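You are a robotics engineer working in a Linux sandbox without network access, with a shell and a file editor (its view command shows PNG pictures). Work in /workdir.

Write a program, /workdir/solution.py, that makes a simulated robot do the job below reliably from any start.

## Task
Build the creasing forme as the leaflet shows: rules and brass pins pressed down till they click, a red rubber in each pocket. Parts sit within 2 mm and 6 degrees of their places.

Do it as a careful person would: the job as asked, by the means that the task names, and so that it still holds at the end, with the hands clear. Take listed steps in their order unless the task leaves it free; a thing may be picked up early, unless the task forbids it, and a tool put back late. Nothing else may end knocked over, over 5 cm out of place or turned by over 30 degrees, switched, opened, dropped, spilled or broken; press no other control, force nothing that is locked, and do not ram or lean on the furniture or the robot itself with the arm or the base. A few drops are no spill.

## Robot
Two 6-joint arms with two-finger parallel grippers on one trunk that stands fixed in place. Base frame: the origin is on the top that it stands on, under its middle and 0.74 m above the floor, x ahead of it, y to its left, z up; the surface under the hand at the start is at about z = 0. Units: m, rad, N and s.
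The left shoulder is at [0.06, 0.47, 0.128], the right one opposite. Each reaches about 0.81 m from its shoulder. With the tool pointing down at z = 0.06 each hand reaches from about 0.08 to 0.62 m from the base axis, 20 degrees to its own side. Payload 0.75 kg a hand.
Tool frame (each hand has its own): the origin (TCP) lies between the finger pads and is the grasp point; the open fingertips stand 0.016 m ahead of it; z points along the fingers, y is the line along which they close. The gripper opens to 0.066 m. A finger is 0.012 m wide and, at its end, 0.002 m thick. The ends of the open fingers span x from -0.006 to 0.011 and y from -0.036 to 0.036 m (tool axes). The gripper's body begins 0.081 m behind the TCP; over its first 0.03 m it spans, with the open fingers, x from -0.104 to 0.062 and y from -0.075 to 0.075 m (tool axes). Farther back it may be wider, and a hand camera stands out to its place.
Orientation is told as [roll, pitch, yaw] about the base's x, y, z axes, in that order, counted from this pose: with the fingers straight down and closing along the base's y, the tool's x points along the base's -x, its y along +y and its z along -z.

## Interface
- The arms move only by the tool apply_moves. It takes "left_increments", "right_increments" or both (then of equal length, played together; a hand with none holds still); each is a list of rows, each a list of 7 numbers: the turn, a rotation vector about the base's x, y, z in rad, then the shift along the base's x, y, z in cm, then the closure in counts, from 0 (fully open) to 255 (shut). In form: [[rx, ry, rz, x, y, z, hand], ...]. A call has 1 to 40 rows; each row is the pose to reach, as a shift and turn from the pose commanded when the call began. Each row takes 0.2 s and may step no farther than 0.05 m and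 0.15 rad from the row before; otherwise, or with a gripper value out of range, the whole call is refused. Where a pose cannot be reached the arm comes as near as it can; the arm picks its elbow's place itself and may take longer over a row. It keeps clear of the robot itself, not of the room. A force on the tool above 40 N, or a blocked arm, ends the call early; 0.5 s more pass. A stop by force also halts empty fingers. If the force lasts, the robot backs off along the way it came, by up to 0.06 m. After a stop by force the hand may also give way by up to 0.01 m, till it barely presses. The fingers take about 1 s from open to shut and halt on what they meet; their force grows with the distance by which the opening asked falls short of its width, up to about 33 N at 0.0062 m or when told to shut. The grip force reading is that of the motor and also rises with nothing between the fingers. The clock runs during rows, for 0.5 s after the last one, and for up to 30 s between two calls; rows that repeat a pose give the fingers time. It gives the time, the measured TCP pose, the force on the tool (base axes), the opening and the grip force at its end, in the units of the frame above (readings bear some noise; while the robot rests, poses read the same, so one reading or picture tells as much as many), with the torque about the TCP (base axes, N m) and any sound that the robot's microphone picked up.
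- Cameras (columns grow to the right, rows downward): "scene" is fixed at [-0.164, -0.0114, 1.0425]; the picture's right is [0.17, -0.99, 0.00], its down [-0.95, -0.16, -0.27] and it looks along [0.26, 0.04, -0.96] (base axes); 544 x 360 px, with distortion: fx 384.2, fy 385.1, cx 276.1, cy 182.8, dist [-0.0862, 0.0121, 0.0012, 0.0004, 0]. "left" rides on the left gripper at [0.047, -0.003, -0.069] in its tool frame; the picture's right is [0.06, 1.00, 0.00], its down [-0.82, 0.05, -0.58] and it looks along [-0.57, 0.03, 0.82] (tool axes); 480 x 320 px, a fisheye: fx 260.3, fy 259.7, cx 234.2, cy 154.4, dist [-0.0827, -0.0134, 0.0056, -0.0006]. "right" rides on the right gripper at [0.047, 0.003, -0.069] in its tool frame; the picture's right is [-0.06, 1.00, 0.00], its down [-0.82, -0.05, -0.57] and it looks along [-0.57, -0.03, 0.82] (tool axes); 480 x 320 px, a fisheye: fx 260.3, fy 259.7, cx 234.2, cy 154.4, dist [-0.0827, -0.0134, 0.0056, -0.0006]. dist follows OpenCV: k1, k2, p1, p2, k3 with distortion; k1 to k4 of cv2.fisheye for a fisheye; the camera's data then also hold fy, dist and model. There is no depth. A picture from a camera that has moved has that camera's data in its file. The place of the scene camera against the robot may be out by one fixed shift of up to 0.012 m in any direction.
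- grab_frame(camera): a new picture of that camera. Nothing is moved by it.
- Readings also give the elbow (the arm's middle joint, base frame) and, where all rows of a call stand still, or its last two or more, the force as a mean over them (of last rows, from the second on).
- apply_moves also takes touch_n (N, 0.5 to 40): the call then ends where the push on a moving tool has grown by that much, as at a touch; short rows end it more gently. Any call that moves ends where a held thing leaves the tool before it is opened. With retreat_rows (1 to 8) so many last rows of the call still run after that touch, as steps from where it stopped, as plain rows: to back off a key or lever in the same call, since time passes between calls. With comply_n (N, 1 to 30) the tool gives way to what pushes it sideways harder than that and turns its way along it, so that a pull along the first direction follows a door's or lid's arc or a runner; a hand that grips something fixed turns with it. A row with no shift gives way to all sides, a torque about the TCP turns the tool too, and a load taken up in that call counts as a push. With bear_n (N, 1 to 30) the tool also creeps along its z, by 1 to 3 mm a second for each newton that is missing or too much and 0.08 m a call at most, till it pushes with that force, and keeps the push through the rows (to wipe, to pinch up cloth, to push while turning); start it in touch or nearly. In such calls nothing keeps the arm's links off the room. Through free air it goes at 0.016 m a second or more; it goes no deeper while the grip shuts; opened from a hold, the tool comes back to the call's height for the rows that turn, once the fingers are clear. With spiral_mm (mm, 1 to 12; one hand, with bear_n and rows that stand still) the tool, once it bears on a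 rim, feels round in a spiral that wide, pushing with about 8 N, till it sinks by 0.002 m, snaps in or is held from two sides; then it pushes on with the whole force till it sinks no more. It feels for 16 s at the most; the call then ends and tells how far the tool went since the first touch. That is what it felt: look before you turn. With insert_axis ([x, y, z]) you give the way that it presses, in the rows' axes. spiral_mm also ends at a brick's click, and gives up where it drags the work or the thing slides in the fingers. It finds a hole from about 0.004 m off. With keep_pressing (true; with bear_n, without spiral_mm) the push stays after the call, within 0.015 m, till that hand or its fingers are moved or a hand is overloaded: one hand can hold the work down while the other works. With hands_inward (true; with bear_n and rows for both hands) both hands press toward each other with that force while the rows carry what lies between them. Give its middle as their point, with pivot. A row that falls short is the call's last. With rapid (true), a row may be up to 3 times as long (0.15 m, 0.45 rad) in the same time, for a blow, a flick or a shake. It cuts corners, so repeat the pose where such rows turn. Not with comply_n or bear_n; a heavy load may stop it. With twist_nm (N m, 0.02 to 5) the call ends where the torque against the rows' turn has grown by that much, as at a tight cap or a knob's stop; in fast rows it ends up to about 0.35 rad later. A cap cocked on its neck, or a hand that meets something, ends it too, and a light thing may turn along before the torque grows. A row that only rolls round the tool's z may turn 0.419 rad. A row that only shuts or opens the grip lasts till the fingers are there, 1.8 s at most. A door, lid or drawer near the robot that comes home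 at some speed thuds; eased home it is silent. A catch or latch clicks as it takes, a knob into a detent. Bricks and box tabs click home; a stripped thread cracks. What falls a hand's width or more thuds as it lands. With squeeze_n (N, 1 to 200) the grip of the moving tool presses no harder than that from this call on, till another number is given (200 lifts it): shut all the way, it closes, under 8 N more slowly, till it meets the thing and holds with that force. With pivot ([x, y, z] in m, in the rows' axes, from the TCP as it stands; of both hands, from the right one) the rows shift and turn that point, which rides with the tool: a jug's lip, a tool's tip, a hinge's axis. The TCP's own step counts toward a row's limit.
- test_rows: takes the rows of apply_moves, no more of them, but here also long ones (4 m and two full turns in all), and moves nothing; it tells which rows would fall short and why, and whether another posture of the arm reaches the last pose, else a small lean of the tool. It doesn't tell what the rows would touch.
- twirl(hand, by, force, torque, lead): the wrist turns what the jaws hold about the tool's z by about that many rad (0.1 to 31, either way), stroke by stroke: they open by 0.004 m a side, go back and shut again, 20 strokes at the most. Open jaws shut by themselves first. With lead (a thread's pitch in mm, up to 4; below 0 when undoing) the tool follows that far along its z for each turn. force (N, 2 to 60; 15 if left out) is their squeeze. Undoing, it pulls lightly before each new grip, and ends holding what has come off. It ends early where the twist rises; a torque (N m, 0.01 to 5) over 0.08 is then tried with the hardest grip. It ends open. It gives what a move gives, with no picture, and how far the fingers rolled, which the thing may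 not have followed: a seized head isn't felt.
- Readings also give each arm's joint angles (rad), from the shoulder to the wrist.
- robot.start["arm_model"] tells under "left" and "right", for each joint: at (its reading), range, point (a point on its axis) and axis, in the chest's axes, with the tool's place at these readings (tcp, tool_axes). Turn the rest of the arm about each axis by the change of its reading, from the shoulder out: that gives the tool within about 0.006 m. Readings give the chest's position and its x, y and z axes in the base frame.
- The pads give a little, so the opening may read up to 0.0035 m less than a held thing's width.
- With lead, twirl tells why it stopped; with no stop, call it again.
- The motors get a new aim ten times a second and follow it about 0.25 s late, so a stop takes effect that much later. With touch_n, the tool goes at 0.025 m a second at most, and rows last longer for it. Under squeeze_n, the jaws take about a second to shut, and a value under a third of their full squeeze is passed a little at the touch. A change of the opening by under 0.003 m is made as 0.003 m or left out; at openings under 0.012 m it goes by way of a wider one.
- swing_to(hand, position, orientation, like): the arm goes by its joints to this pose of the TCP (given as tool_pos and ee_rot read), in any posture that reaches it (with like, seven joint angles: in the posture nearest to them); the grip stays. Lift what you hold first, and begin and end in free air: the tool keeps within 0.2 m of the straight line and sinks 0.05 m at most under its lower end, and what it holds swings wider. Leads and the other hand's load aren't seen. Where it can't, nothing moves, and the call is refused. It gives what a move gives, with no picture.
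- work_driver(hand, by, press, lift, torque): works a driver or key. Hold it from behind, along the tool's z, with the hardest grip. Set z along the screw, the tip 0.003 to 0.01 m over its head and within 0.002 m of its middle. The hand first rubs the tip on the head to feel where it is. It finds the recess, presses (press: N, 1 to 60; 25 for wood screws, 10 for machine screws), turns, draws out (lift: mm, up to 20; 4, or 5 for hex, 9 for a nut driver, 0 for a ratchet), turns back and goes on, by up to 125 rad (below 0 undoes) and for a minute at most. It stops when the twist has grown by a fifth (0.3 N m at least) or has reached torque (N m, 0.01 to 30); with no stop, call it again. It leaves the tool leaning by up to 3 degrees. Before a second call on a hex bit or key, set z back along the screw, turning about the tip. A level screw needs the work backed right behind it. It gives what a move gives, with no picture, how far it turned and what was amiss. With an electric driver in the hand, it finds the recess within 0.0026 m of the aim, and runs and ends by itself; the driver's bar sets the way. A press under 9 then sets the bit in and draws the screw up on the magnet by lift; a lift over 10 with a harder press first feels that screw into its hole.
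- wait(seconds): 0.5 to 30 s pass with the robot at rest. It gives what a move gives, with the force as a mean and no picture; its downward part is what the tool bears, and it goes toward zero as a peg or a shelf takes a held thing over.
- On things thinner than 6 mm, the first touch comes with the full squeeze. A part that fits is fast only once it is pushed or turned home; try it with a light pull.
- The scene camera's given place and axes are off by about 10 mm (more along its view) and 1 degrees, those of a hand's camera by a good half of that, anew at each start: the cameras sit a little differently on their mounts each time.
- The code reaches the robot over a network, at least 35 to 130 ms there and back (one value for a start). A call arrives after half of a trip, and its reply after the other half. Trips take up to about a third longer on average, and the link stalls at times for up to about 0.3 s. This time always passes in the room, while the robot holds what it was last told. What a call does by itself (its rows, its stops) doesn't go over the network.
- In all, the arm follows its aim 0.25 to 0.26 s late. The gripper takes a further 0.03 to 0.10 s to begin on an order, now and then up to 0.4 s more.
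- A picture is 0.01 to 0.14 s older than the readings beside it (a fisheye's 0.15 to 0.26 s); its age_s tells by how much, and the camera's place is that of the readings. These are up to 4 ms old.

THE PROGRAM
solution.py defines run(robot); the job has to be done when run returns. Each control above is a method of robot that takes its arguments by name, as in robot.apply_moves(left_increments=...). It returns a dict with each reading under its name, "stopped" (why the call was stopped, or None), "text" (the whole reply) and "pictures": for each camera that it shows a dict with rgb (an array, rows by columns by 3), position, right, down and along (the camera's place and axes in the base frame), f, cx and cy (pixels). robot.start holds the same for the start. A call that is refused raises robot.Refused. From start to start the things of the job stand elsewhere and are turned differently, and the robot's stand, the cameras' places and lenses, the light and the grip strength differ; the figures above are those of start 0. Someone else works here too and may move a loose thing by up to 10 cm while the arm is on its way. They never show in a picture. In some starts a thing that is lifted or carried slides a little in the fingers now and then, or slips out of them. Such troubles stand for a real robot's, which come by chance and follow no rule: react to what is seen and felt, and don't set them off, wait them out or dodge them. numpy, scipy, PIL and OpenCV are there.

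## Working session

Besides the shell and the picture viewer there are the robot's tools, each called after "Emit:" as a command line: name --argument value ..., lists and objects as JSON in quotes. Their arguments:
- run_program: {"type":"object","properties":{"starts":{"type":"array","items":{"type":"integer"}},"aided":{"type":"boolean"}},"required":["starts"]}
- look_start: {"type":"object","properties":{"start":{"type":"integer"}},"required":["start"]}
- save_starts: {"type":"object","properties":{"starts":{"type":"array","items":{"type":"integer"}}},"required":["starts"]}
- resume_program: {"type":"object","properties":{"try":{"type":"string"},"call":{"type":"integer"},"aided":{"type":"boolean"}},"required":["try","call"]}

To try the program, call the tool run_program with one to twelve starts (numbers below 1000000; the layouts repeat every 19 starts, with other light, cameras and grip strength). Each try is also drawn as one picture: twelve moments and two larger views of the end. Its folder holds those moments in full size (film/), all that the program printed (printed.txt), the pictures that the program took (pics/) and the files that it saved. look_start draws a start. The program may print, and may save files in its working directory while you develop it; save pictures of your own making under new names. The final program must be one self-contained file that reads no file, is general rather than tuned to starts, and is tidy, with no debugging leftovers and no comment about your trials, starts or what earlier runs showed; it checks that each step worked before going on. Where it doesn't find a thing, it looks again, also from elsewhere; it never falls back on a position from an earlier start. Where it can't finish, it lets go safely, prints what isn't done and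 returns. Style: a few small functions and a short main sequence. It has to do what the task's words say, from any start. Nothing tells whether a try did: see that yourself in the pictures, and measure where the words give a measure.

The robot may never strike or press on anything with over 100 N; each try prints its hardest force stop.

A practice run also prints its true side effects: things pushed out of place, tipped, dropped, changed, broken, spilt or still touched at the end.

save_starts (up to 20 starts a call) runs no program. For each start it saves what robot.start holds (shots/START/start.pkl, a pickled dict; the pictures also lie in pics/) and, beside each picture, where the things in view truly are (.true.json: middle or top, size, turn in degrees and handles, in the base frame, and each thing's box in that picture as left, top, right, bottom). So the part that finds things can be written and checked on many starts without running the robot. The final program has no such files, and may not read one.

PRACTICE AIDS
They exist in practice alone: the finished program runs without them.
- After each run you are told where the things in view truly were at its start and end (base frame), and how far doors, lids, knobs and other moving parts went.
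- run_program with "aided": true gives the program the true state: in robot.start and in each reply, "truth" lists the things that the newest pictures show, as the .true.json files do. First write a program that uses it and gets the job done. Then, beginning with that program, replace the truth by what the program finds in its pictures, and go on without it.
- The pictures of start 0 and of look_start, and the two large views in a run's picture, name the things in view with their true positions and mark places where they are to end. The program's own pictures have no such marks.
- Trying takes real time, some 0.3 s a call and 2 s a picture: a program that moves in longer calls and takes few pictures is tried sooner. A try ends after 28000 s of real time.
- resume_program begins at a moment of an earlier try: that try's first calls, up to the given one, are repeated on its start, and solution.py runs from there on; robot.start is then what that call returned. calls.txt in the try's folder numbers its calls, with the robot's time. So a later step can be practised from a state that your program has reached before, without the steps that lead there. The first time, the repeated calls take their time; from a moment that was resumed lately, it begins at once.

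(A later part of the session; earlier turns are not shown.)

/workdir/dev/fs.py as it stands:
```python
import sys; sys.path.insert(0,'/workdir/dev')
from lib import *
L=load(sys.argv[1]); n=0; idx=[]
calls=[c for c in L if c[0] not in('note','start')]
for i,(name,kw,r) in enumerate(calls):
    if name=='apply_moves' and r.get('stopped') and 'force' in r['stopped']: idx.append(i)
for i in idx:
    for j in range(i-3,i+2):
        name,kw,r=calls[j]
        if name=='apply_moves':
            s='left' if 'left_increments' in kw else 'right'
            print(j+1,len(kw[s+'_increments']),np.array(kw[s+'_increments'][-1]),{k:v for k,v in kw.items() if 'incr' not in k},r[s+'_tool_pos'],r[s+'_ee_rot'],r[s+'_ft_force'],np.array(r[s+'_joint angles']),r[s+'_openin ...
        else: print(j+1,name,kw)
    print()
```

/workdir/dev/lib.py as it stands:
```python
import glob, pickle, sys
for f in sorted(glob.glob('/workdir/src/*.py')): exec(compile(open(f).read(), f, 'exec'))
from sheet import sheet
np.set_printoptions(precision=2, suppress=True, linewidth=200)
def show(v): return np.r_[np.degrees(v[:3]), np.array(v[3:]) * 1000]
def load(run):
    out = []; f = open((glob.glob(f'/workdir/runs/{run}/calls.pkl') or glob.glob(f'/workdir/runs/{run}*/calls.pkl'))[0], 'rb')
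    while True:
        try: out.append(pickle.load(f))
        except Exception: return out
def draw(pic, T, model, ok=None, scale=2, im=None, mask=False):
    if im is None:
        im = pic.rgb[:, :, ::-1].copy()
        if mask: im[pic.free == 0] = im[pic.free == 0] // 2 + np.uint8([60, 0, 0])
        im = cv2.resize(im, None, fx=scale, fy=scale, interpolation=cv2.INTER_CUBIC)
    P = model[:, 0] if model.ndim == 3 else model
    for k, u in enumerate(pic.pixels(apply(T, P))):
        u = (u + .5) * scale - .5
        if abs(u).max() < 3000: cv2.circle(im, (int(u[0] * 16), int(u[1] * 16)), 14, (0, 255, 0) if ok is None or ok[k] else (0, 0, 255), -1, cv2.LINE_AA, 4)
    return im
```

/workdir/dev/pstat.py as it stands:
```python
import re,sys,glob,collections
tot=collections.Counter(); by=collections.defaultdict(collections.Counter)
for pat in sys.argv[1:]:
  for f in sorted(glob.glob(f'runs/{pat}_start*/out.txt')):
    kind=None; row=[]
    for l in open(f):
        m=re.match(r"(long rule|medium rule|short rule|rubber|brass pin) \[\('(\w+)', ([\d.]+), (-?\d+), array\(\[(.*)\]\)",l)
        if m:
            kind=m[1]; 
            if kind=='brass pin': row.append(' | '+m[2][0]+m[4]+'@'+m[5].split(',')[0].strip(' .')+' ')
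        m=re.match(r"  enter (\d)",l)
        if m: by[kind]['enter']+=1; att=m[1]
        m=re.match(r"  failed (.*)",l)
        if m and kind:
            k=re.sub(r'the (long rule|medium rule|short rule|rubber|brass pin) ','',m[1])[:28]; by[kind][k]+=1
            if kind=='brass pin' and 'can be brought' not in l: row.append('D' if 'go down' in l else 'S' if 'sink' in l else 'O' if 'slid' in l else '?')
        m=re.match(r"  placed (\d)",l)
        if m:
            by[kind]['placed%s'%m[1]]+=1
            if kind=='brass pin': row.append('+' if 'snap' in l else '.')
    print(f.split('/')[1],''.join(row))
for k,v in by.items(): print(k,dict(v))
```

Emit:
run_program --starts '[969,971,972,973,974,975,976,978,980,982,987,993]' --aided true

```text
start 969: the program ran to its end; ended at 1246 s after 1195 calls; force stops 0; side effects: none; picture: runs/047_start969/film.png
truly, at the start (base frame, m): ejection rubber middle [0.04, -0.094, 0.009], turned -118.0 degrees; ejection rubber middle [0.039, -0.155, 0.009], turned -115.0 degrees; ejection rubber middle [-0.01, -0.278, 0.009], turned -51.0 degrees; ejection rubber middle [-0.005, -0.334, 0.009], turned -84.0 degrees; long creasing rule middle [0.297, 0.363, 0.022], turned -99.0 degrees; long creasing rule middle [0.292, 0.327, 0.022], turned -99.0 degrees; long creasing rule middle [0.286, 0.291, 0.022], turned -99.0 degrees; long creasing rule middle [0.281, 0.256, 0.022], turned -99.0 degrees; medium creasing rule middle [0.209, -0.238, 0.022], turned -108.0 degrees; medium creasing rule middle [0.243, -0.25, 0.022], turned -108.0 degrees; medium creasing rule middle [0.277, -0.261, 0.022], turned -108.0 degrees; medium creasing rule middle [0.312, -0.272, 0.022], turned -108.0 degrees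; short creasing rule middle [0.186, -0.309, 0.022], turned -108.0 degrees; short creasing rule middle [0.22, -0.32, 0.022], turned -108.0 degrees; short creasing rule middle [0.254, -0.331, 0.022], turned -108.0 degrees; short creasing rule middle [0.289, -0.342, 0.022], turned -108.0 degrees
truly, at the end (base frame, m): ejection rubber middle [0.175, -0.07, 0.021], turned 90.0 degrees; ejection rubber middle [0.175, -0.02, 0.021], turned 90.0 degrees; ejection rubber middle [0.175, 0.03, 0.021], turned -90.0 degrees; ejection rubber middle [0.175, 0.08, 0.021], turned -90.0 degrees; long creasing rule middle [0.175, 0.01, 0.017], turned -90.0 degrees; long creasing rule middle [0.175, -0.05, 0.017], turned -90.0 degrees; long creasing rule middle [0.175, 0.05, 0.017], turned -90.0 degrees; long creasing rule middle [0.175, 0.11, 0.017], turned -90.0 degrees; medium creasing rule middle [0.222, 0.08, 0.017], turned -90.0 degrees; medium creasing rule middle [0.26, 0.08, 0.017], turned -90.0 degrees; medium creasing rule middle [0.09, -0.02, 0.017], turned -90.0 degrees; medium creasing rule middle [0.128, -0.02, 0.017], turned 90.0 degrees; short creasing rule middle [0.222, -0.07, 0.017], turned -90.0 degrees; short creasing rule middle [0.222, 0.03, 0.017], turned -90.0 degrees; short creasing rule middle [0.128, 0.03, 0.017], turned -90.0 degrees; short creasing rule middle [0.128, -0.07, 0.017], turned -90.0 degrees

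start 971: the program ran to its end; ended at 1609 s after 1640 calls; force stops 0; side effects: none; picture: runs/047_start971/film.png
truly, at the start (base frame, m): ejection rubber middle [0.091, -0.15, 0.009], turned -55.0 degrees; ejection rubber middle [0.017, -0.121, 0.009], turned -69.0 degrees; ejection rubber middle [0.017, -0.198, 0.009], turned -85.0 degrees; ejection rubber middle [0.09, -0.276, 0.009], turned -62.0 degrees; long creasing rule middle [0.169, 0.337, 0.022], turned -65.0 degrees; long creasing rule middle [0.184, 0.305, 0.022], turned -65.0 degrees; long creasing rule middle [0.199, 0.272, 0.022], turned -65.0 degrees; long creasing rule middle [0.214, 0.239, 0.022], turned -65.0 degrees; medium creasing rule middle [0.151, -0.26, 0.022], turned -79.0 degrees; medium creasing rule middle [0.186, -0.253, 0.022], turned -79.0 degrees; medium creasing rule middle [0.221, -0.246, 0.022], turned -79.0 degrees; medium creasing rule middle [0.256, -0.238, 0.022], turned -79.0 degrees; short creasing rule middle [0.165, -0.332, 0.022], turned -79.0 degrees; short creasing rule middle [0.2, -0.325, 0.022], turned -79.0 degrees; short creasing rule middle [0.236, -0.318, 0.022], turned -79.0 degrees; short creasing rule middle [0.271, -0.311, 0.022], turned -79.0 degrees
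truly, at the end (base frame, m): ejection rubber middle [0.175, 0.08, 0.021], turned -90.0 degrees; ejection rubber middle [0.175, 0.03, 0.021], turned -90.0 degrees; ejection rubber middle [0.175, -0.07, 0.021], turned 90.0 degrees; ejection rubber middle [0.175, -0.02, 0.021], turned -90.0 degrees; long creasing rule middle [0.175, -0.05, 0.017], turned -90.0 degrees; long creasing rule middle [0.175, 0.01, 0.017], turned -90.0 degrees; long creasing rule middle [0.175, 0.05, 0.017], turned -90.0 degrees; long creasing rule middle [0.175, 0.11, 0.017], turned -90.0 degrees; medium creasing rule middle [0.26, 0.08, 0.017], turned -90.0 degrees; medium creasing rule middle [0.09, -0.02, 0.017], turned -90.0 degrees; medium creasing rule middle [0.222, 0.08, 0.017], turned -90.0 degrees; medium creasing rule middle [0.128, -0.02, 0.017], turned -90.0 degrees; short creasing rule middle [0.222, 0.03, 0.017], turned -90.0 degrees; short creasing rule middle [0.128, -0.07, 0.017], turned -90.0 degrees; short creasing rule middle [0.128, 0.03, 0.017], turned -90.0 degrees; short creasing rule middle [0.222, -0.07, 0.017], turned -90.0 degrees

start 972: the program ran to its end; ended at 1249 s after 1215 calls; force stops 0; side effects: none; picture: runs/047_start972/film.png
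truly, at the start (base frame, m): ejection rubber middle [0.346, 0.154, 0.009], turned 109.0 degrees; ejection rubber middle [0.243, 0.319, 0.009], turned 96.0 degrees; ejection rubber middle [0.293, 0.278, 0.009], turned 122.0 degrees; ejection rubber middle [0.185, 0.473, 0.009], turned 59.0 degrees; long creasing rule middle [0.105, -0.283, 0.022], turned 58.0 degrees; long creasing rule middle [0.125, -0.252, 0.022], turned 58.0 degrees; long creasing rule middle [0.144, -0.222, 0.022], turned 58.0 degrees; long creasing rule middle [0.163, -0.192, 0.022], turned 58.0 degrees; medium creasing rule middle [0.095, 0.236, 0.022], turned 85.0 degrees; medium creasing rule middle [0.059, 0.239, 0.022], turned 85.0 degrees; medium creasing rule middle [0.023, 0.243, 0.022], turned 85.0 degrees; medium creasing rule middle [-0.013, 0.246, 0.022], turned 85.0 degrees; short creasing rule middle [0.101, 0.31, 0.022], turned 85.0 degrees; short creasing rule middle [0.03, 0.316, 0.022], turned 85.0 degrees; short creasing rule middle [-0.006, 0.32, 0.022], turned 85.0 degrees; brass lay pin middle [0.175, -0.317, 0.022], turned 58.0 degrees
truly, at the end (base frame, m): ejection rubber middle [0.175, -0.03, 0.021], turned 90.0 degrees; ejection rubber middle [0.175, 0.07, 0.021], turned 90.0 degrees; ejection rubber middle [0.175, 0.02, 0.021], turned 90.0 degrees; ejection rubber middle [0.175, 0.12, 0.021], turned 90.0 degrees; long creasing rule middle [0.175, 0.1, 0.017], turned -90.0 degrees; long creasing rule middle [0.175, 0.04, 0.017], turned -90.0 degrees; long creasing rule middle [0.175, 0.0, 0.017], turned -90.0 degrees; long creasing rule middle [0.175, -0.06, 0.017], turned -90.0 degrees; medium creasing rule middle [0.09, -0.03, 0.017], turned 90.0 degrees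; medium creasing rule middle [0.128, -0.03, 0.017], turned 90.0 degrees; medium creasing rule middle [0.222, 0.07, 0.017], turned 90.0 degrees; medium creasing rule middle [0.26, 0.07, 0.017], turned 90.0 degrees; short creasing rule middle [0.222, 0.02, 0.017], turned 90.0 degrees; short creasing rule middle [0.128, 0.12, 0.017], turned -90.0 degrees; brass lay pin middle [0.157, 0.159, 0.018], turned 59.0 degrees; brass lay pin middle [0.263, -0.045, 0.018], turned 63.0 degrees

start 973: the program ran to its end; ended at 1169 s after 1085 calls; force stops 0; side effects: none; picture: runs/047_start973/film.png
truly, at the start (base frame, m): ejection rubber middle [0.033, -0.192, 0.009], turned -88.0 degrees; ejection rubber middle [0.018, -0.126, 0.009], turned -62.0 degrees; ejection rubber middle [-0.014, -0.268, 0.009], turned -74.0 degrees; ejection rubber middle [0.039, -0.286, 0.009], turned -104.0 degrees; long creasing rule middle [0.291, 0.296, 0.022], turned -87.0 degrees; long creasing rule middle [0.293, 0.26, 0.022], turned -87.0 degrees; long creasing rule middle [0.295, 0.224, 0.022], turned -87.0 degrees; long creasing rule middle [0.297, 0.188, 0.022], turned -87.0 degrees; medium creasing rule middle [0.176, -0.223, 0.022], turned -119.0 degrees; medium creasing rule middle [0.207, -0.24, 0.022], turned -119.0 degrees; medium creasing rule middle [0.239, -0.258, 0.022], turned -119.0 degrees; medium creasing rule middle [0.27, -0.275, 0.022], turned -119.0 degrees; short creasing rule middle [0.14, -0.288, 0.022], turned -119.0 degrees; short creasing rule middle [0.171, -0.305, 0.022], turned -119.0 degrees; short creasing rule middle [0.203, -0.322, 0.022], turned -119.0 degrees; short creasing rule middle [0.234, -0.34, 0.022], turned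 -119.0 degrees
truly, at the end (base frame, m): ejection rubber middle [0.175, 0.03, 0.021], turned 90.0 degrees; ejection rubber middle [0.175, 0.08, 0.021], turned -90.0 degrees; ejection rubber middle [0.175, -0.07, 0.021], turned 90.0 degrees; ejection rubber middle [0.175, -0.02, 0.021], turned 90.0 degrees; long creasing rule middle [0.175, -0.05, 0.017], turned -90.0 degrees; long creasing rule middle [0.175, 0.01, 0.017], turned 90.0 degrees; long creasing rule middle [0.175, 0.11, 0.017], turned 90.0 degrees; long creasing rule middle [0.175, 0.05, 0.017], turned 90.0 degrees; medium creasing rule middle [0.128, -0.02, 0.017], turned -90.0 degrees; medium creasing rule middle [0.26, 0.08, 0.017], turned -90.0 degrees; medium creasing rule middle [0.222, 0.08, 0.017], turned -90.0 degrees; medium creasing rule middle [0.09, -0.02, 0.017], turned -90.0 degrees; short creasing rule middle [0.222, 0.03, 0.017], turned -90.0 degrees; short creasing rule middle [0.222, -0.07, 0.017], turned -90.0 degrees; short creasing rule middle [0.128, -0.07, 0.017], turned -90.0 degrees; brass lay pin middle [0.087, 0.095, 0.017], turned -118.0 degrees

start 974: the program ran to its end; ended at 1459 s after 1420 calls; force stops 0; side effects: none; picture: runs/047_start974/film.png
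truly, at the start (base frame, m): ejection rubber middle [0.562, 0.158, 0.009], turned 129.0 degrees; ejection rubber middle [0.562, 0.217, 0.009], turned 102.0 degrees; ejection rubber middle [0.598, 0.274, 0.009], turned 126.0 degrees; ejection rubber middle [0.541, 0.373, 0.009], turned 103.0 degrees; long creasing rule middle [0.36, -0.373, 0.022], turned 72.0 degrees; long creasing rule middle [0.371, -0.338, 0.022], turned 72.0 degrees; long creasing rule middle [0.382, -0.304, 0.022], turned 72.0 degrees; long creasing rule middle [0.393, -0.27, 0.022], turned 72.0 degrees; medium creasing rule middle [0.455, 0.27, 0.022], turned 89.0 degrees; medium creasing rule middle [0.419, 0.27, 0.022], turned 89.0 degrees; medium creasing rule middle [0.383, 0.271, 0.022], turned 89.0 degrees; medium creasing rule middle [0.347, 0.272, 0.022], turned 89.0 degrees; short creasing rule middle [0.457, 0.344, 0.022], turned 89.0 degrees; short creasing rule middle [0.421, 0.344, 0.022], turned 89.0 degrees; short creasing rule middle [0.385, 0.345, 0.022], turned 89.0 degrees; short creasing rule middle [0.349, 0.346, 0.022], turned 89.0 degrees
truly, at the end (base frame, m): ejection rubber middle [0.425, -0.08, 0.021], turned 90.0 degrees; ejection rubber middle [0.425, -0.03, 0.021], turned 90.0 degrees; ejection rubber middle [0.425, 0.07, 0.021], turned 90.0 degrees; ejection rubber middle [0.425, 0.02, 0.021], turned 90.0 degrees; long creasing rule middle [0.425, 0.05, 0.017], turned -90.0 degrees; long creasing rule middle [0.425, -0.01, 0.017], turned -90.0 degrees; long creasing rule middle [0.425, -0.05, 0.017], turned 90.0 degrees; long creasing rule middle [0.425, -0.11, 0.017], turned 90.0 degrees; medium creasing rule middle [0.378, -0.08, 0.017], turned 90.0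 degrees; medium creasing rule middle [0.472, 0.02, 0.017], turned 90.0 degrees; medium creasing rule middle [0.51, 0.02, 0.017], turned -90.0 degrees; medium creasing rule middle [0.34, -0.08, 0.017], turned 90.0 degrees; short creasing rule middle [0.378, -0.03, 0.017], turned 90.0 degrees; short creasing rule middle [0.378, 0.07, 0.017], turned 90.0 degrees; short creasing rule middle [0.472, 0.07, 0.017], turned 90.0 degrees; short creasing rule middle [0.472, -0.03, 0.017], turned 90.0 degrees

start 975: the program ran to its end; ended at 2028 s after 1942 calls; force stops 13, the hardest at 54 N; side effects: none; picture: runs/047_start975/film.png
truly, at the start (base frame, m): ejection rubber middle [0.067, -0.202, 0.009], turned -47.0 degrees; ejection rubber middle [0.097, -0.158, 0.009], turned -113.0 degrees; ejection rubber middle [0.008, -0.242, 0.009], turned -37.0 degrees; ejection rubber middle [0.093, -0.26, 0.009], turned -103.0 degrees; long creasing rule middle [0.222, 0.39, 0.022], turned -76.0 degrees; long creasing rule middle [0.231, 0.355, 0.022], turned -76.0 degrees; long creasing rule middle [0.239, 0.32, 0.022], turned -76.0 degrees; long creasing rule middle [0.248, 0.285, 0.022], turned -76.0 degrees; medium creasing rule middle [0.211, -0.226, 0.022], turned -105.0 degrees; medium creasing rule middle [0.245, -0.235, 0.022], turned -105.0 degrees; medium creasing rule middle [0.28, -0.245, 0.022], turned -105.0 degrees; medium creasing rule middle [0.315, -0.254, 0.022], turned -105.0 degrees; short creasing rule middle [0.191, -0.298, 0.022], turned -105.0 degrees; short creasing rule middle [0.226, -0.307, 0.022], turned -105.0 degrees; short creasing rule middle [0.261, -0.316, 0.022], turned -105.0 degrees; short creasing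 rule middle [0.296, -0.326, 0.022], turned -105.0 degrees
truly, at the end (base frame, m): ejection rubber middle [0.175, -0.02, 0.021], turned -90.0 degrees; ejection rubber middle [0.175, 0.08, 0.021], turned -91.0 degrees; ejection rubber middle [0.175, -0.07, 0.021], turned -90.0 degrees; ejection rubber middle [0.175, 0.03, 0.021], turned 89.0 degrees; long creasing rule middle [0.175, -0.05, 0.017], turned -90.0 degrees; long creasing rule middle [0.175, 0.01, 0.017], turned -90.0 degrees; long creasing rule middle [0.175, 0.05, 0.017], turned -90.0 degrees; long creasing rule middle [0.175, 0.11, 0.017], turned -90.0 degrees; medium creasing rule middle [0.222, 0.08, 0.017], turned -90.0 degrees; medium creasing rule middle [0.26, 0.08, 0.017], turned -90.0 degrees; short creasing rule middle [0.222, 0.03, 0.017], turned -90.0 degrees; short creasing rule middle [0.222, -0.07, 0.017], turned -91.0 degrees; short creasing rule middle [0.128, -0.07, 0.017], turned -90.0 degrees; brass lay pin middle [0.193, -0.109, 0.017], turned -14.0 degrees; long rule holder middle [0.213, 0.333, 0.009], turned -76.0 degrees; short rule holder middle [0.253, -0.271, 0.009], turned -105.0 degrees

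start 976: the program ran to its end; ended at 1171 s after 1148 calls; force stops 0; side effects: none; picture: runs/047_start976/film.png
truly, at the start (base frame, m): ejection rubber middle [0.068, -0.207, 0.009], turned -115.0 degrees; ejection rubber middle [0.007, -0.247, 0.009], turned -67.0 degrees; ejection rubber middle [0.019, -0.319, 0.009], turned -107.0 degrees; ejection rubber middle [0.136, -0.281, 0.009], turned -110.0 degrees; long creasing rule middle [0.265, 0.387, 0.022], turned -76.0 degrees; long creasing rule middle [0.274, 0.352, 0.022], turned -76.0 degrees; long creasing rule middle [0.282, 0.317, 0.022], turned -76.0 degrees; long creasing rule middle [0.291, 0.282, 0.022], turned -76.0 degrees; medium creasing rule middle [0.196, -0.257, 0.022], turned -88.0 degrees; medium creasing rule middle [0.232, -0.256, 0.022], turned -88.0 degrees; medium creasing rule middle [0.268, -0.254, 0.022], turned -88.0 degrees; medium creasing rule middle [0.304, -0.253, 0.022], turned -88.0 degrees; short creasing rule middle [0.199, -0.331, 0.022], turned -88.0 degrees; short creasing rule middle [0.235, -0.33, 0.022], turned -88.0 degrees; short creasing rule middle [0.271, -0.328, 0.022], turned -88.0 degrees; short creasing rule middle [0.307, -0.327, 0.022], turned -88.0 degrees
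truly, at the end (base frame, m): ejection rubber middle [0.175, 0.03, 0.021], turned 90.0 degrees; ejection rubber middle [0.175, -0.02, 0.021], turned -90.0 degrees; ejection rubber middle [0.175, -0.07, 0.021], turned -91.0 degrees; ejection rubber middle [0.175, 0.08, 0.021], turned 89.0 degrees; long creasing rule middle [0.175, -0.05, 0.017], turned -90.0 degrees; long creasing rule middle [0.175, 0.01, 0.017], turned -90.0 degrees; long creasing rule middle [0.175, 0.05, 0.017], turned -90.0 degrees; long creasing rule middle [0.175, 0.11, 0.017], turned 90.0 degrees; medium creasing rule middle [0.26, 0.08, 0.017], turned -90.0 degrees; medium creasing rule middle [0.09, -0.02, 0.017], turned -90.0 degrees; medium creasing rule middle [0.222, 0.08, 0.017], turned -90.0 degrees; medium creasing rule middle [0.128, -0.02, 0.017], turned -90.0 degrees; short creasing rule middle [0.222, -0.07, 0.017], turned -90.0 degrees; short creasing rule middle [0.128, -0.07, 0.017], turned -90.0 degrees; short creasing rule middle [0.128, 0.03, 0.017], turned -90.0 degrees; short creasing rule middle [0.222, 0.03, 0.017], turned -91.0 degrees

start 978: the program ran to its end; ended at 1268 s after 1198 calls; force stops 0; side effects: none; picture: runs/047_start978/film.png
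truly, at the start (base frame, m): ejection rubber middle [0.01, -0.209, 0.009], turned -45.0 degrees; ejection rubber middle [0.002, -0.273, 0.009], turned -115.0 degrees; ejection rubber middle [0.082, -0.282, 0.009], turned -68.0 degrees; ejection rubber middle [0.067, -0.353, 0.009], turned -113.0 degrees; long creasing rule middle [0.29, 0.354, 0.022], turned -116.0 degrees; long creasing rule middle [0.275, 0.322, 0.022], turned -116.0 degrees; long creasing rule middle [0.259, 0.289, 0.022], turned -116.0 degrees; long creasing rule middle [0.244, 0.257, 0.022], turned -116.0 degrees; medium creasing rule middle [0.154, -0.224, 0.022], turned -98.0 degrees; medium creasing rule middle [0.19, -0.229, 0.022], turned -98.0 degrees; medium creasing rule middle [0.226, -0.234, 0.022], turned -98.0 degrees; medium creasing rule middle [0.261, -0.239, 0.022], turned -98.0 degrees; short creasing rule middle [0.144, -0.297, 0.022], turned -98.0 degrees; short creasing rule middle [0.18, -0.302, 0.022], turned -98.0 degrees; short creasing rule middle [0.216, -0.307, 0.022], turned -98.0 degrees; short creasing rule middle [0.251, -0.312, 0.022], turned -98.0 degrees
truly, at the end (base frame, m): ejection rubber middle [0.175, 0.03, 0.021], turned -90.0 degrees; ejection rubber middle [0.175, -0.07, 0.021], turned 90.0 degrees; ejection rubber middle [0.175, 0.08, 0.021], turned -90.0 degrees; ejection rubber middle [0.175, -0.02, 0.021], turned -90.0 degrees; long creasing rule middle [0.175, 0.01, 0.017], turned -90.0 degrees; long creasing rule middle [0.175, 0.05, 0.017], turned -90.0 degrees; long creasing rule middle [0.175, -0.05, 0.017], turned -90.0 degrees; long creasing rule middle [0.175, 0.11, 0.017], turned -90.0 degrees; medium creasing rule middle [0.222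, 0.08, 0.017], turned -90.0 degrees; medium creasing rule middle [0.09, -0.02, 0.017], turned -90.0 degrees; medium creasing rule middle [0.26, 0.08, 0.017], turned -90.0 degrees; medium creasing rule middle [0.128, -0.02, 0.017], turned -90.0 degrees; short creasing rule middle [0.222, 0.03, 0.017], turned -90.0 degrees; short creasing rule middle [0.128, 0.03, 0.017], turned -90.0 degrees; short creasing rule middle [0.222, -0.07, 0.017], turned -90.0 degrees; short creasing rule middle [0.128, -0.07, 0.017], turned -90.0 degrees

start 980: the program ran to its end; ended at 1219 s after 1192 calls; force stops 0; side effects: none; picture: runs/047_start980/film.png
truly, at the start (base frame, m): ejection rubber middle [0.101, -0.204, 0.009], turned -60.0 degrees; ejection rubber middle [0.159, -0.235, 0.009], turned -128.0 degrees; ejection rubber middle [0.135, -0.281, 0.009], turned -47.0 degrees; ejection rubber middle [0.075, -0.255, 0.009], turned -57.0 degrees; long creasing rule middle [0.249, 0.337, 0.022], turned -50.0 degrees; long creasing rule middle [0.272, 0.31, 0.022], turned -50.0 degrees; long creasing rule middle [0.295, 0.282, 0.022], turned -50.0 degrees; long creasing rule middle [0.318, 0.255, 0.022], turned -50.0 degrees; medium creasing rule middle [0.24, -0.216, 0.022], turned -92.0 degrees; medium creasing rule middle [0.276, -0.217, 0.022], turned -92.0 degrees; medium creasing rule middle [0.312, -0.218, 0.022], turned -92.0 degrees; medium creasing rule middle [0.348, -0.219, 0.022], turned -92.0 degrees; short creasing rule middle [0.237, -0.289, 0.022], turned -92.0 degrees; short creasing rule middle [0.273, -0.291, 0.022], turned -92.0 degrees; short creasing rule middle [0.309, -0.292, 0.022], turned -92.0 degrees; short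 creasing rule middle [0.345, -0.293, 0.022], turned -92.0 degrees
truly, at the end (base frame, m): ejection rubber middle [0.175, 0.03, 0.021], turned -90.0 degrees; ejection rubber middle [0.175, 0.08, 0.021], turned -90.0 degrees; ejection rubber middle [0.175, -0.02, 0.021], turned -90.0 degrees; ejection rubber middle [0.175, -0.07, 0.021], turned -90.0 degrees; long creasing rule middle [0.175, -0.05, 0.017], turned -90.0 degrees; long creasing rule middle [0.175, 0.01, 0.017], turned -90.0 degrees; long creasing rule middle [0.175, 0.05, 0.017], turned -90.0 degrees; long creasing rule middle [0.175, 0.11, 0.017], turned 90.0 degrees; medium creasing rule middle [0.26, 0.08, 0.017], turned -90.0 degrees; medium creasing rule middle [0.222, 0.08, 0.017], turned -90.0 degrees; medium creasing rule middle [0.09, -0.02, 0.017], turned -90.0 degrees; medium creasing rule middle [0.128, -0.02, 0.017], turned -90.0 degrees; short creasing rule middle [0.222, 0.03, 0.017], turned -90.0 degrees; short creasing rule middle [0.222, -0.07, 0.017], turned -90.0 degrees; short creasing rule middle [0.128, 0.03, 0.017], turned 90.0 degrees; short creasing rule middle [0.128, -0.07, 0.017], turned 90.0 degrees

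start 982: the program ran to its end; ended at 1228 s after 1170 calls; force stops 0; side effects: none; picture: runs/047_start982/film.png
truly, at the start (base frame, m): ejection rubber middle [0.317, 0.09, 0.009], turned 63.0 degrees; ejection rubber middle [0.257, 0.16, 0.009], turned 99.0 degrees; ejection rubber middle [0.345, 0.254, 0.009], turned 75.0 degrees; ejection rubber middle [0.274, 0.218, 0.009], turned 123.0 degrees; long creasing rule middle [0.199, -0.356, 0.022], turned 59.0 degrees; long creasing rule middle [0.218, -0.325, 0.022], turned 59.0 degrees; long creasing rule middle [0.236, -0.294, 0.022], turned 59.0 degrees; long creasing rule middle [0.255, -0.263, 0.022], turned 59.0 degrees; medium creasing rule middle [0.16, 0.164, 0.022], turned 97.0 degrees; medium creasing rule middle [0.124, 0.16, 0.022], turned 97.0 degrees; medium creasing rule middle [0.088, 0.156, 0.022], turned 97.0 degrees; medium creasing rule middle [0.053, 0.151, 0.022], turned 97.0 degrees; short creasing rule middle [0.151, 0.238, 0.022], turned 97.0 degrees; short creasing rule middle [0.115, 0.234, 0.022], turned 97.0 degrees; short creasing rule middle [0.079, 0.229, 0.022], turned 97.0 degrees; short creasing rule middle [0.044, 0.225, 0.022], turned 97.0 degrees
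truly, at the end (base frame, m): ejection rubber middle [0.175, -0.13, 0.021], turned 90.0 degrees; ejection rubber middle [0.175, -0.03, 0.021], turned 89.0 degrees; ejection rubber middle [0.175, 0.02, 0.021], turned 90.0 degrees; ejection rubber middle [0.175, -0.08, 0.021], turned 90.0 degrees; long creasing rule middle [0.175, 0.0, 0.017], turned 90.0 degrees; long creasing rule middle [0.175, -0.06, 0.017], turned 90.0 degrees; long creasing rule middle [0.175, -0.1, 0.017], turned 90.0 degrees; long creasing rule middle [0.175, -0.16, 0.017], turned 90.0 degrees; medium creasing rule middle [0.128, -0.13, 0.017], turned 90.0 degrees; medium creasing rule middle [0.26, -0.03, 0.017], turned 90.0 degrees; medium creasing rule middle [0.09, -0.13, 0.017], turned 90.0 degrees; medium creasing rule middle [0.222, -0.03, 0.017], turned 90.0 degrees; short creasing rule middle [0.128, 0.02, 0.017], turned 90.0 degrees; short creasing rule middle [0.128, -0.08, 0.017], turned 90.0 degrees; short creasing rule middle [0.222, -0.08, 0.017], turned 90.0 degrees; short creasing rule middle [0.222, 0.02, 0.017], turned 90.0 degrees

start 987: the program ran to its end; ended at 1439 s after 1432 calls; force stops 0; side effects: none; picture: runs/047_start987/film.png
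truly, at the start (base frame, m): ejection rubber middle [0.016, -0.107, 0.009], turned -78.0 degrees; ejection rubber middle [0.135, -0.275, 0.009], turned -93.0 degrees; ejection rubber middle [0.132, -0.324, 0.009], turned -87.0 degrees; ejection rubber middle [0.091, -0.267, 0.009], turned -89.0 degrees; long creasing rule middle [0.15, 0.318, 0.022], turned -95.0 degrees; long creasing rule middle [0.147, 0.282, 0.022], turned -95.0 degrees; long creasing rule middle [0.143, 0.247, 0.022], turned -95.0 degrees; long creasing rule middle [0.14, 0.211, 0.022], turned -95.0 degrees; medium creasing rule middle [0.208, -0.27, 0.022], turned -86.0 degrees; medium creasing rule middle [0.244, -0.268, 0.022], turned -86.0 degrees; medium creasing rule middle [0.28, -0.265, 0.022], turned -86.0 degrees; medium creasing rule middle [0.316, -0.262, 0.022], turned -86.0 degrees; short creasing rule middle [0.214, -0.344, 0.022], turned -86.0 degrees; short creasing rule middle [0.249, -0.342, 0.022], turned -86.0 degrees; short creasing rule middle [0.285, -0.339, 0.022], turned -86.0 degrees; short creasing rule middle [0.321, -0.336, 0.022], turned -86.0 degrees
truly, at the end (base frame, m): ejection rubber middle [0.175, -0.07, 0.021], turned -90.0 degrees; ejection rubber middle [0.175, 0.03, 0.021], turned -91.0 degrees; ejection rubber middle [0.175, 0.08, 0.021], turned -90.0 degrees; ejection rubber middle [0.175, -0.02, 0.021], turned -90.0 degrees; long creasing rule middle [0.175, -0.05, 0.017], turned -90.0 degrees; long creasing rule middle [0.175, 0.01, 0.017], turned -90.0 degrees; long creasing rule middle [0.175, 0.05, 0.017], turned -90.0 degrees; long creasing rule middle [0.175, 0.11, 0.017], turned -90.0 degrees; medium creasing rule middle [0.09,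 -0.02, 0.017], turned -90.0 degrees; medium creasing rule middle [0.26, 0.08, 0.017], turned -90.0 degrees; medium creasing rule middle [0.222, 0.08, 0.017], turned -90.0 degrees; medium creasing rule middle [0.128, -0.02, 0.017], turned 90.0 degrees; short creasing rule middle [0.128, -0.07, 0.017], turned -90.0 degrees; short creasing rule middle [0.222, 0.03, 0.017], turned -90.0 degrees; short creasing rule middle [0.222, -0.07, 0.017], turned 90.0 degrees; brass lay pin middle [0.087, 0.095, 0.017], turned -94.0 degrees

start 993: the program ran to its end; ended at 1598 s after 1511 calls; force stops 1, the hardest at 40 N; side effects: none; picture: runs/047_start993/film.png
truly, at the start (base frame, m): ejection rubber middle [0.562, 0.158, 0.009], turned 129.0 degrees; ejection rubber middle [0.562, 0.217, 0.009], turned 102.0 degrees; ejection rubber middle [0.598, 0.274, 0.009], turned 126.0 degrees; ejection rubber middle [0.541, 0.373, 0.009], turned 103.0 degrees; long creasing rule middle [0.36, -0.373, 0.022], turned 72.0 degrees; long creasing rule middle [0.371, -0.338, 0.022], turned 72.0 degrees; long creasing rule middle [0.382, -0.304, 0.022], turned 72.0 degrees; long creasing rule middle [0.393, -0.27, 0.022], turned 72.0 degrees; medium creasing rule middle [0.455, 0.27, 0.022], turned 89.0 degrees; medium creasing rule middle [0.419, 0.27, 0.022], turned 89.0 degrees; medium creasing rule middle [0.383, 0.271, 0.022], turned 89.0 degrees; medium creasing rule middle [0.347, 0.272, 0.022], turned 89.0 degrees; short creasing rule middle [0.457, 0.344, 0.022], turned 89.0 degrees; short creasing rule middle [0.421, 0.344, 0.022], turned 89.0 degrees; short creasing rule middle [0.385, 0.345, 0.022], turned 89.0 degrees; short creasing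 rule middle [0.349, 0.346, 0.022], turned 89.0 degrees
truly, at the end (base frame, m): ejection rubber middle [0.425, 0.07, 0.021], turned 90.0 degrees; ejection rubber middle [0.425, -0.03, 0.021], turned 90.0 degrees; ejection rubber middle [0.425, 0.02, 0.021], turned 90.0 degrees; ejection rubber middle [0.425, -0.08, 0.021], turned 90.0 degrees; long creasing rule middle [0.425, 0.05, 0.017], turned -90.0 degrees; long creasing rule middle [0.425, -0.01, 0.017], turned -90.0 degrees; long creasing rule middle [0.425, -0.05, 0.017], turned 90.0 degrees; long creasing rule middle [0.425, -0.11, 0.017], turned 90.0 degrees; medium creasing rule middle [0.378, -0.08, 0.017], turned 90.0 degrees; medium creasing rule middle [0.472, 0.02, 0.017], turned 90.0 degrees; medium creasing rule middle [0.51, 0.02, 0.017], turned -90.0 degrees; medium creasing rule middle [0.34, -0.08, 0.017], turned 90.0 degrees; short creasing rule middle [0.378, -0.03, 0.017], turned 90.0 degrees; short creasing rule middle [0.378, 0.07, 0.017], turned 90.0 degrees; short creasing rule middle [0.472, 0.07, 0.017], turned 90.0 degrees; short creasing rule middle [0.472, -0.03, 0.017], turned 90.0 degrees
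```

```bash
cd /workdir; for d in runs/047_start*; do echo "== ${d#runs/047_} $(grep -c failed $d/out.txt) failed; $(grep -E '^END' $d/out.txt | sed -E 's/\] .*/]/' | cut -c1-120)"; grep -E '^(TROUBLE|LOST)|GAVE UP' $d/out.txt | cut -c1-110 | uniq -c | head -6; done; python3 dev/pstat.py 047 | head -12
```

```text
== start969 5 failed; END []
== start971 14 failed; END []
      1   GAVE UP at [-20. -47.]
== start972 4 failed; END []
== start973 4 failed; END []
== start974 5 failed; END []
== start975 38 failed; END ['brass pin']
      2   GAVE UP at [-85. -88.]
      1 LOST? 0.0086  (array([0.1 , 0.09, 0.04]), [])
      1 TROUBLE Starting afresh: stopped in row 6 (left hand): the force on the tool passed its limit at 48 N (the rea
      5 TROUBLE Starting afresh: the brass pin was not gripped.
      1 TROUBLE Starting afresh: the arm fell short.
      4 TROUBLE Starting afresh: the brass pin was not gripped.
== start976 5 failed; END []
== start978 5 failed; END []
== start980 7 failed; END []
== start982 2 failed; END []
== start987 8 failed; END []
== start993 7 failed; END []
047_start969  | l20@119 . | l10@100 . | l0@-85 +
047_start971  | l20@100 + | l20@119 SD. | l0@-85 SSS+
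047_start972  | r0@-85 . | l10@100 + | r0@-85 . | l10@119 + | r0@-85 +
047_start973  | l20@100 + | l20@119 S+ | l0@-85 +
047_start974  | r35@119 . | l20@100 . | r35@119 ?. | r20@-85 .
047_start975  | l20@100 DODO. | l20@119 . | l35@-85 ????????????? | l0@-85 ? | l35@-85 ? | l0@-85 ? | l35@-85 ? | l0@-85 ? | l35@-85 ? | l20@-85 ? | l0@-85 ? | l20@-85 ? | l0@-85 ? | l28@-85 ? | l20@-85 ? | l10@-85 ? | l35@-85 ? | l10@-85 ?
047_start976  | l20@119 . | l10@100 + | l0@-85 +
047_start978  | l20@119 + | l20@100 . | l0@-85 +
047_start980  | l20@100 . | l20@119 S. | l0@-85 +
047_start982  | r10@100 + | r0@119 + | r0@-85 +
047_start987  | l20@119 . | l20@100 . | l20@-85 +
047_start993  | r35@119 ????. | l20@100 .? | l20@100 + | r35@119 . | r20@-85 +
```

```bash
cd /workdir && ls runs/047_start975 && wc -l runs/047_start975/out.txt && wc -l src/*.py && python3 dev/fs.py 047_start975 | head -40
```

```text
calls.pkl
calls.txt
film
film.png
out.txt
pics
printed.txt
solution.py
1477 runs/047_start975/out.txt
  207 src/10_base.py
  129 src/20_things.py
  225 src/30_arm.py
  238 src/40_find.py
  453 src/50_work.py
  188 src/60_main.py
 1440 total
1582 3 [ -0.    0.   -0.   -0.    0.   -0.1 255. ] {} [0.0903, 0.0855, 0.0336] [0.021, 0.595, -0.803] [-1.8, -6.4, 29.2] [1.35 0.59 0.   1.48 0.28 1.6  0.47] 0.0087 
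1583 3 [ -0.     0.    -0.    -0.     0.    -0.19 255.  ] {} [0.0903, 0.0854, 0.0333] [0.019, 0.595, -0.804] [-2.0, -8.5, 34.4] [1.35 0.59 0.   1.48 0.28 1.6  0.47] 0.0086 
1584 3 [  0.    -0.02  -0.01   0.32   0.07  -0.38 255.  ] {} [0.0903, 0.0854, 0.0332] [0.017, 0.595, -0.807] [-3.6, -1.2, 39.1] [1.35 0.59 0.   1.48 0.28 1.6  0.47] 0.0086 
1585 3 [  0.    -0.02  -0.01   0.45   0.09  -0.5  255.  ] {} [0.0905, 0.0856, 0.0334] [0.02, 0.593, -0.806] [-2.3, 6.5, -2.0] [1.35 0.59 0.   1.48 0.28 1.6  0.47] 0.0086 stopped in row 2 (left hand): 
1586 6 [ -0.02  -0.     0.    -0.01  -0.14   3.84 255.  ] {} [0.0904, 0.0867, 0.06] [0.028, 0.599, -0.796] [0.9, 2.7, -7.6] [1.35 0.55 0.   1.46 0.28 1.67 0.49] 0.0086 

1602 grab_frame {'camera': 'left'}
1603 3 [  0.     0.01  -0.01  -0.2   -0.03  -0.36 255.  ] {} [0.1093, 0.0849, 0.0455] [0.044, 0.93, -0.799] [-2.1, 24.3, 14.9] [1.27 0.81 0.   1.21 0.37 1.99 0.45] 0.0086 
1604 grab_frame {'camera': 'left'}
1605 7 [  0.    -0.02  -0.01   0.15   0.33  -2.44 255.  ] {'squeeze_n': 200} [0.1094, 0.0833, 0.0434] [0.046, 0.914, -0.805] [-3.4, 12.6, -1.9] [1.28 0.81 0.   1.2  0.36 1.98 0.45] 0.0086 stopped in row 5 (left hand): 
1606 6 [ -0.02  -0.01   0.    -0.    -0.1    3.83 255.  ] {} [0.1084, 0.0847, 0.0689] [0.056, 0.921, -0.794] [-0.2, 3.7, -7.9] [1.28 0.77 0.   1.19 0.37 2.04 0.47] 0.0086 

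1612 grab_frame {'camera': 'left'}
1613 3 [  0.02   0.01  -0.    -0.25   0.18  -0.38 255.  ] {} [0.1082, 0.0839, 0.0438] [0.012, 0.918, -0.826] [4.2, -0.4, 15.4] [1.27 0.8  0.   1.22 0.37 1.97 0.43] 0.0086 
1614 grab_frame {'camera': 'left'}
1615 7 [  0.01  -0.02  -0.02   0.3    0.24  -2.21 255.  ] {'squeeze_n': 200} [0.1087, 0.0838, 0.0427] [0.03, 0.911, -0.812] [-3.0, 12.5, -0.4] [1.28 0.8  0.   1.22 0.36 1.97 0.44] 0.0086 stopped in row 6 (left hand): 
1616 6 [ -0.02  -0.01   0.    -0.    -0.11   3.83 255.  ] {} [0.1085, 0.0841, 0.0684] [0.039, 0.918, -0.803] [-0.7, 3.3, -7.0] [1.28 0.76 0.   1.2  0.37 2.03 0.47] 0.0086 

1622 grab_frame {'camera': 'left'}
1623 3 [  0.01   0.    -0.    -0.28   0.09  -0.43 255.  ] {} [0.1089, 0.0851, 0.0437] [0.023, 0.92, -0.813] [6.8, 0.3, 16.7] [1.27 0.8  0.   1.22 0.37 1.97 0.44] 0.0086 
1624 grab_frame {'camera': 'left'}
1625 7 [  0.    -0.02  -0.02   0.25   0.14  -2.22 255.  ] {'squeeze_n': 200} [0.1093, 0.0856, 0.0431] [0.049, 0.911, -0.794] [-3.5, 12.8, -0.1] [1.28 0.8  0.   1.22 0.36 1.97 0.45] 0.0086 stopped in row 5 (left hand): 
1626 6 [ -0.02  -0.01   0.    -0.    -0.11   3.83 255.  ] {} [0.1091, 0.0849, 0.0695] [0.046, 0.923, -0.797] [-1.1, 2.8, -7.2] [1.28 0.76 0.   1.2  0.37 2.03 0.47] 0.0086 

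1632 grab_frame {'camera': 'left'}
1633 3 [  0.01   0.02  -0.01  -0.27   0.33  -0.61 255.  ] {} [0.1088, 0.0846, 0.0437] [0.027, 0.918, -0.81] [4.4, 3.7, 23.8] [1.27 0.8  0.   1.22 0.37 1.97 0.44] 0.0086 
1634 grab_frame {'camera': 'left'}
1635 7 [  0.    -0.01  -0.01   0.31   0.25  -2.09 255.  ] {'squeeze_n': 200} [0.1087, 0.0846, 0.0436] [0.024, 0.918, -0.808] [-3.9, 13.2, 0.3] [1.27 0.8  0.   1.22 0.37 1.97 0.44] 0.0086 stopped in row 4 (left hand): 
1636 6 [ -0.02  -0.01   0.    -0.    -0.11   3.83 255.  ] {} [0.1095, 0.0845, 0.0691] [0.031, 0.925, -0.803] [-0.6, -0.4, -8.2] [1.27 0.76 0.   1.2  0.38 2.03 0.47] 0.0086 

1642 grab_frame {'camera': 'left'}
1643 3 [  0.01   0.01  -0.    -0.25   0.25  -0.64 255.  ] {} [0.1084, 0.0855, 0.0442] [0.016, 0.922, -0.815] [6.0, -4.8, 17.2] [1.27 0.8  0.   1.23 0.38 1.97 0.44] 0.0086 
1644 grab_frame {'camera': 'left'}
1645 7 [  0.    -0.02  -0.02   0.33   0.18  -2.13 255.  ] {'squeeze_n': 200} [0.1088, 0.0855, 0.0429] [0.03, 0.912, -0.806] [-1.1, 4.6, 3.9] [1.27 0.79 0.   1.23 0.36 1.96 0.44] 0.0086 stopped in row 5 (left hand): 
1646 6 [ -0.02  -0.01   0.    -0.04   0.01   6.34 255.  ] {} [0.1091, 0.0851, 0.0947] [0.04, 0.918, -0.799] [-0.8, 3.7, -6.8] [1.27 0.72 0.   1.18 0.39 2.08 0.49] 0.0086 

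1652 grab_frame {'camera': 'left'}
1653 3 [  0.01  -0.    -0.01  -0.08  -0.12  -0.03 255.  ] {} [0.109, 0.0845, 0.0432] [0.009, 0.916, -0.825] [0.6, 8.9, 12.7] [1.27 0.8  0.   1.22 0.37 1.97 0.43] 0.0086 
1654 grab_frame {'camera': 'left'}
1655 7 [  0.02  -0.02  -0.02   0.13   0.33  -2.17 255.  ] {'squeeze_n': 200} [0.1097, 0.0853, 0.0422] [0.044, 0.906, -0.804] [-4.5, 12.8, -1.3] [1.28 0.8  0.   1.22 0.35 1.96 0.44] 0.0086 stopped in row 7 (left hand): 
```

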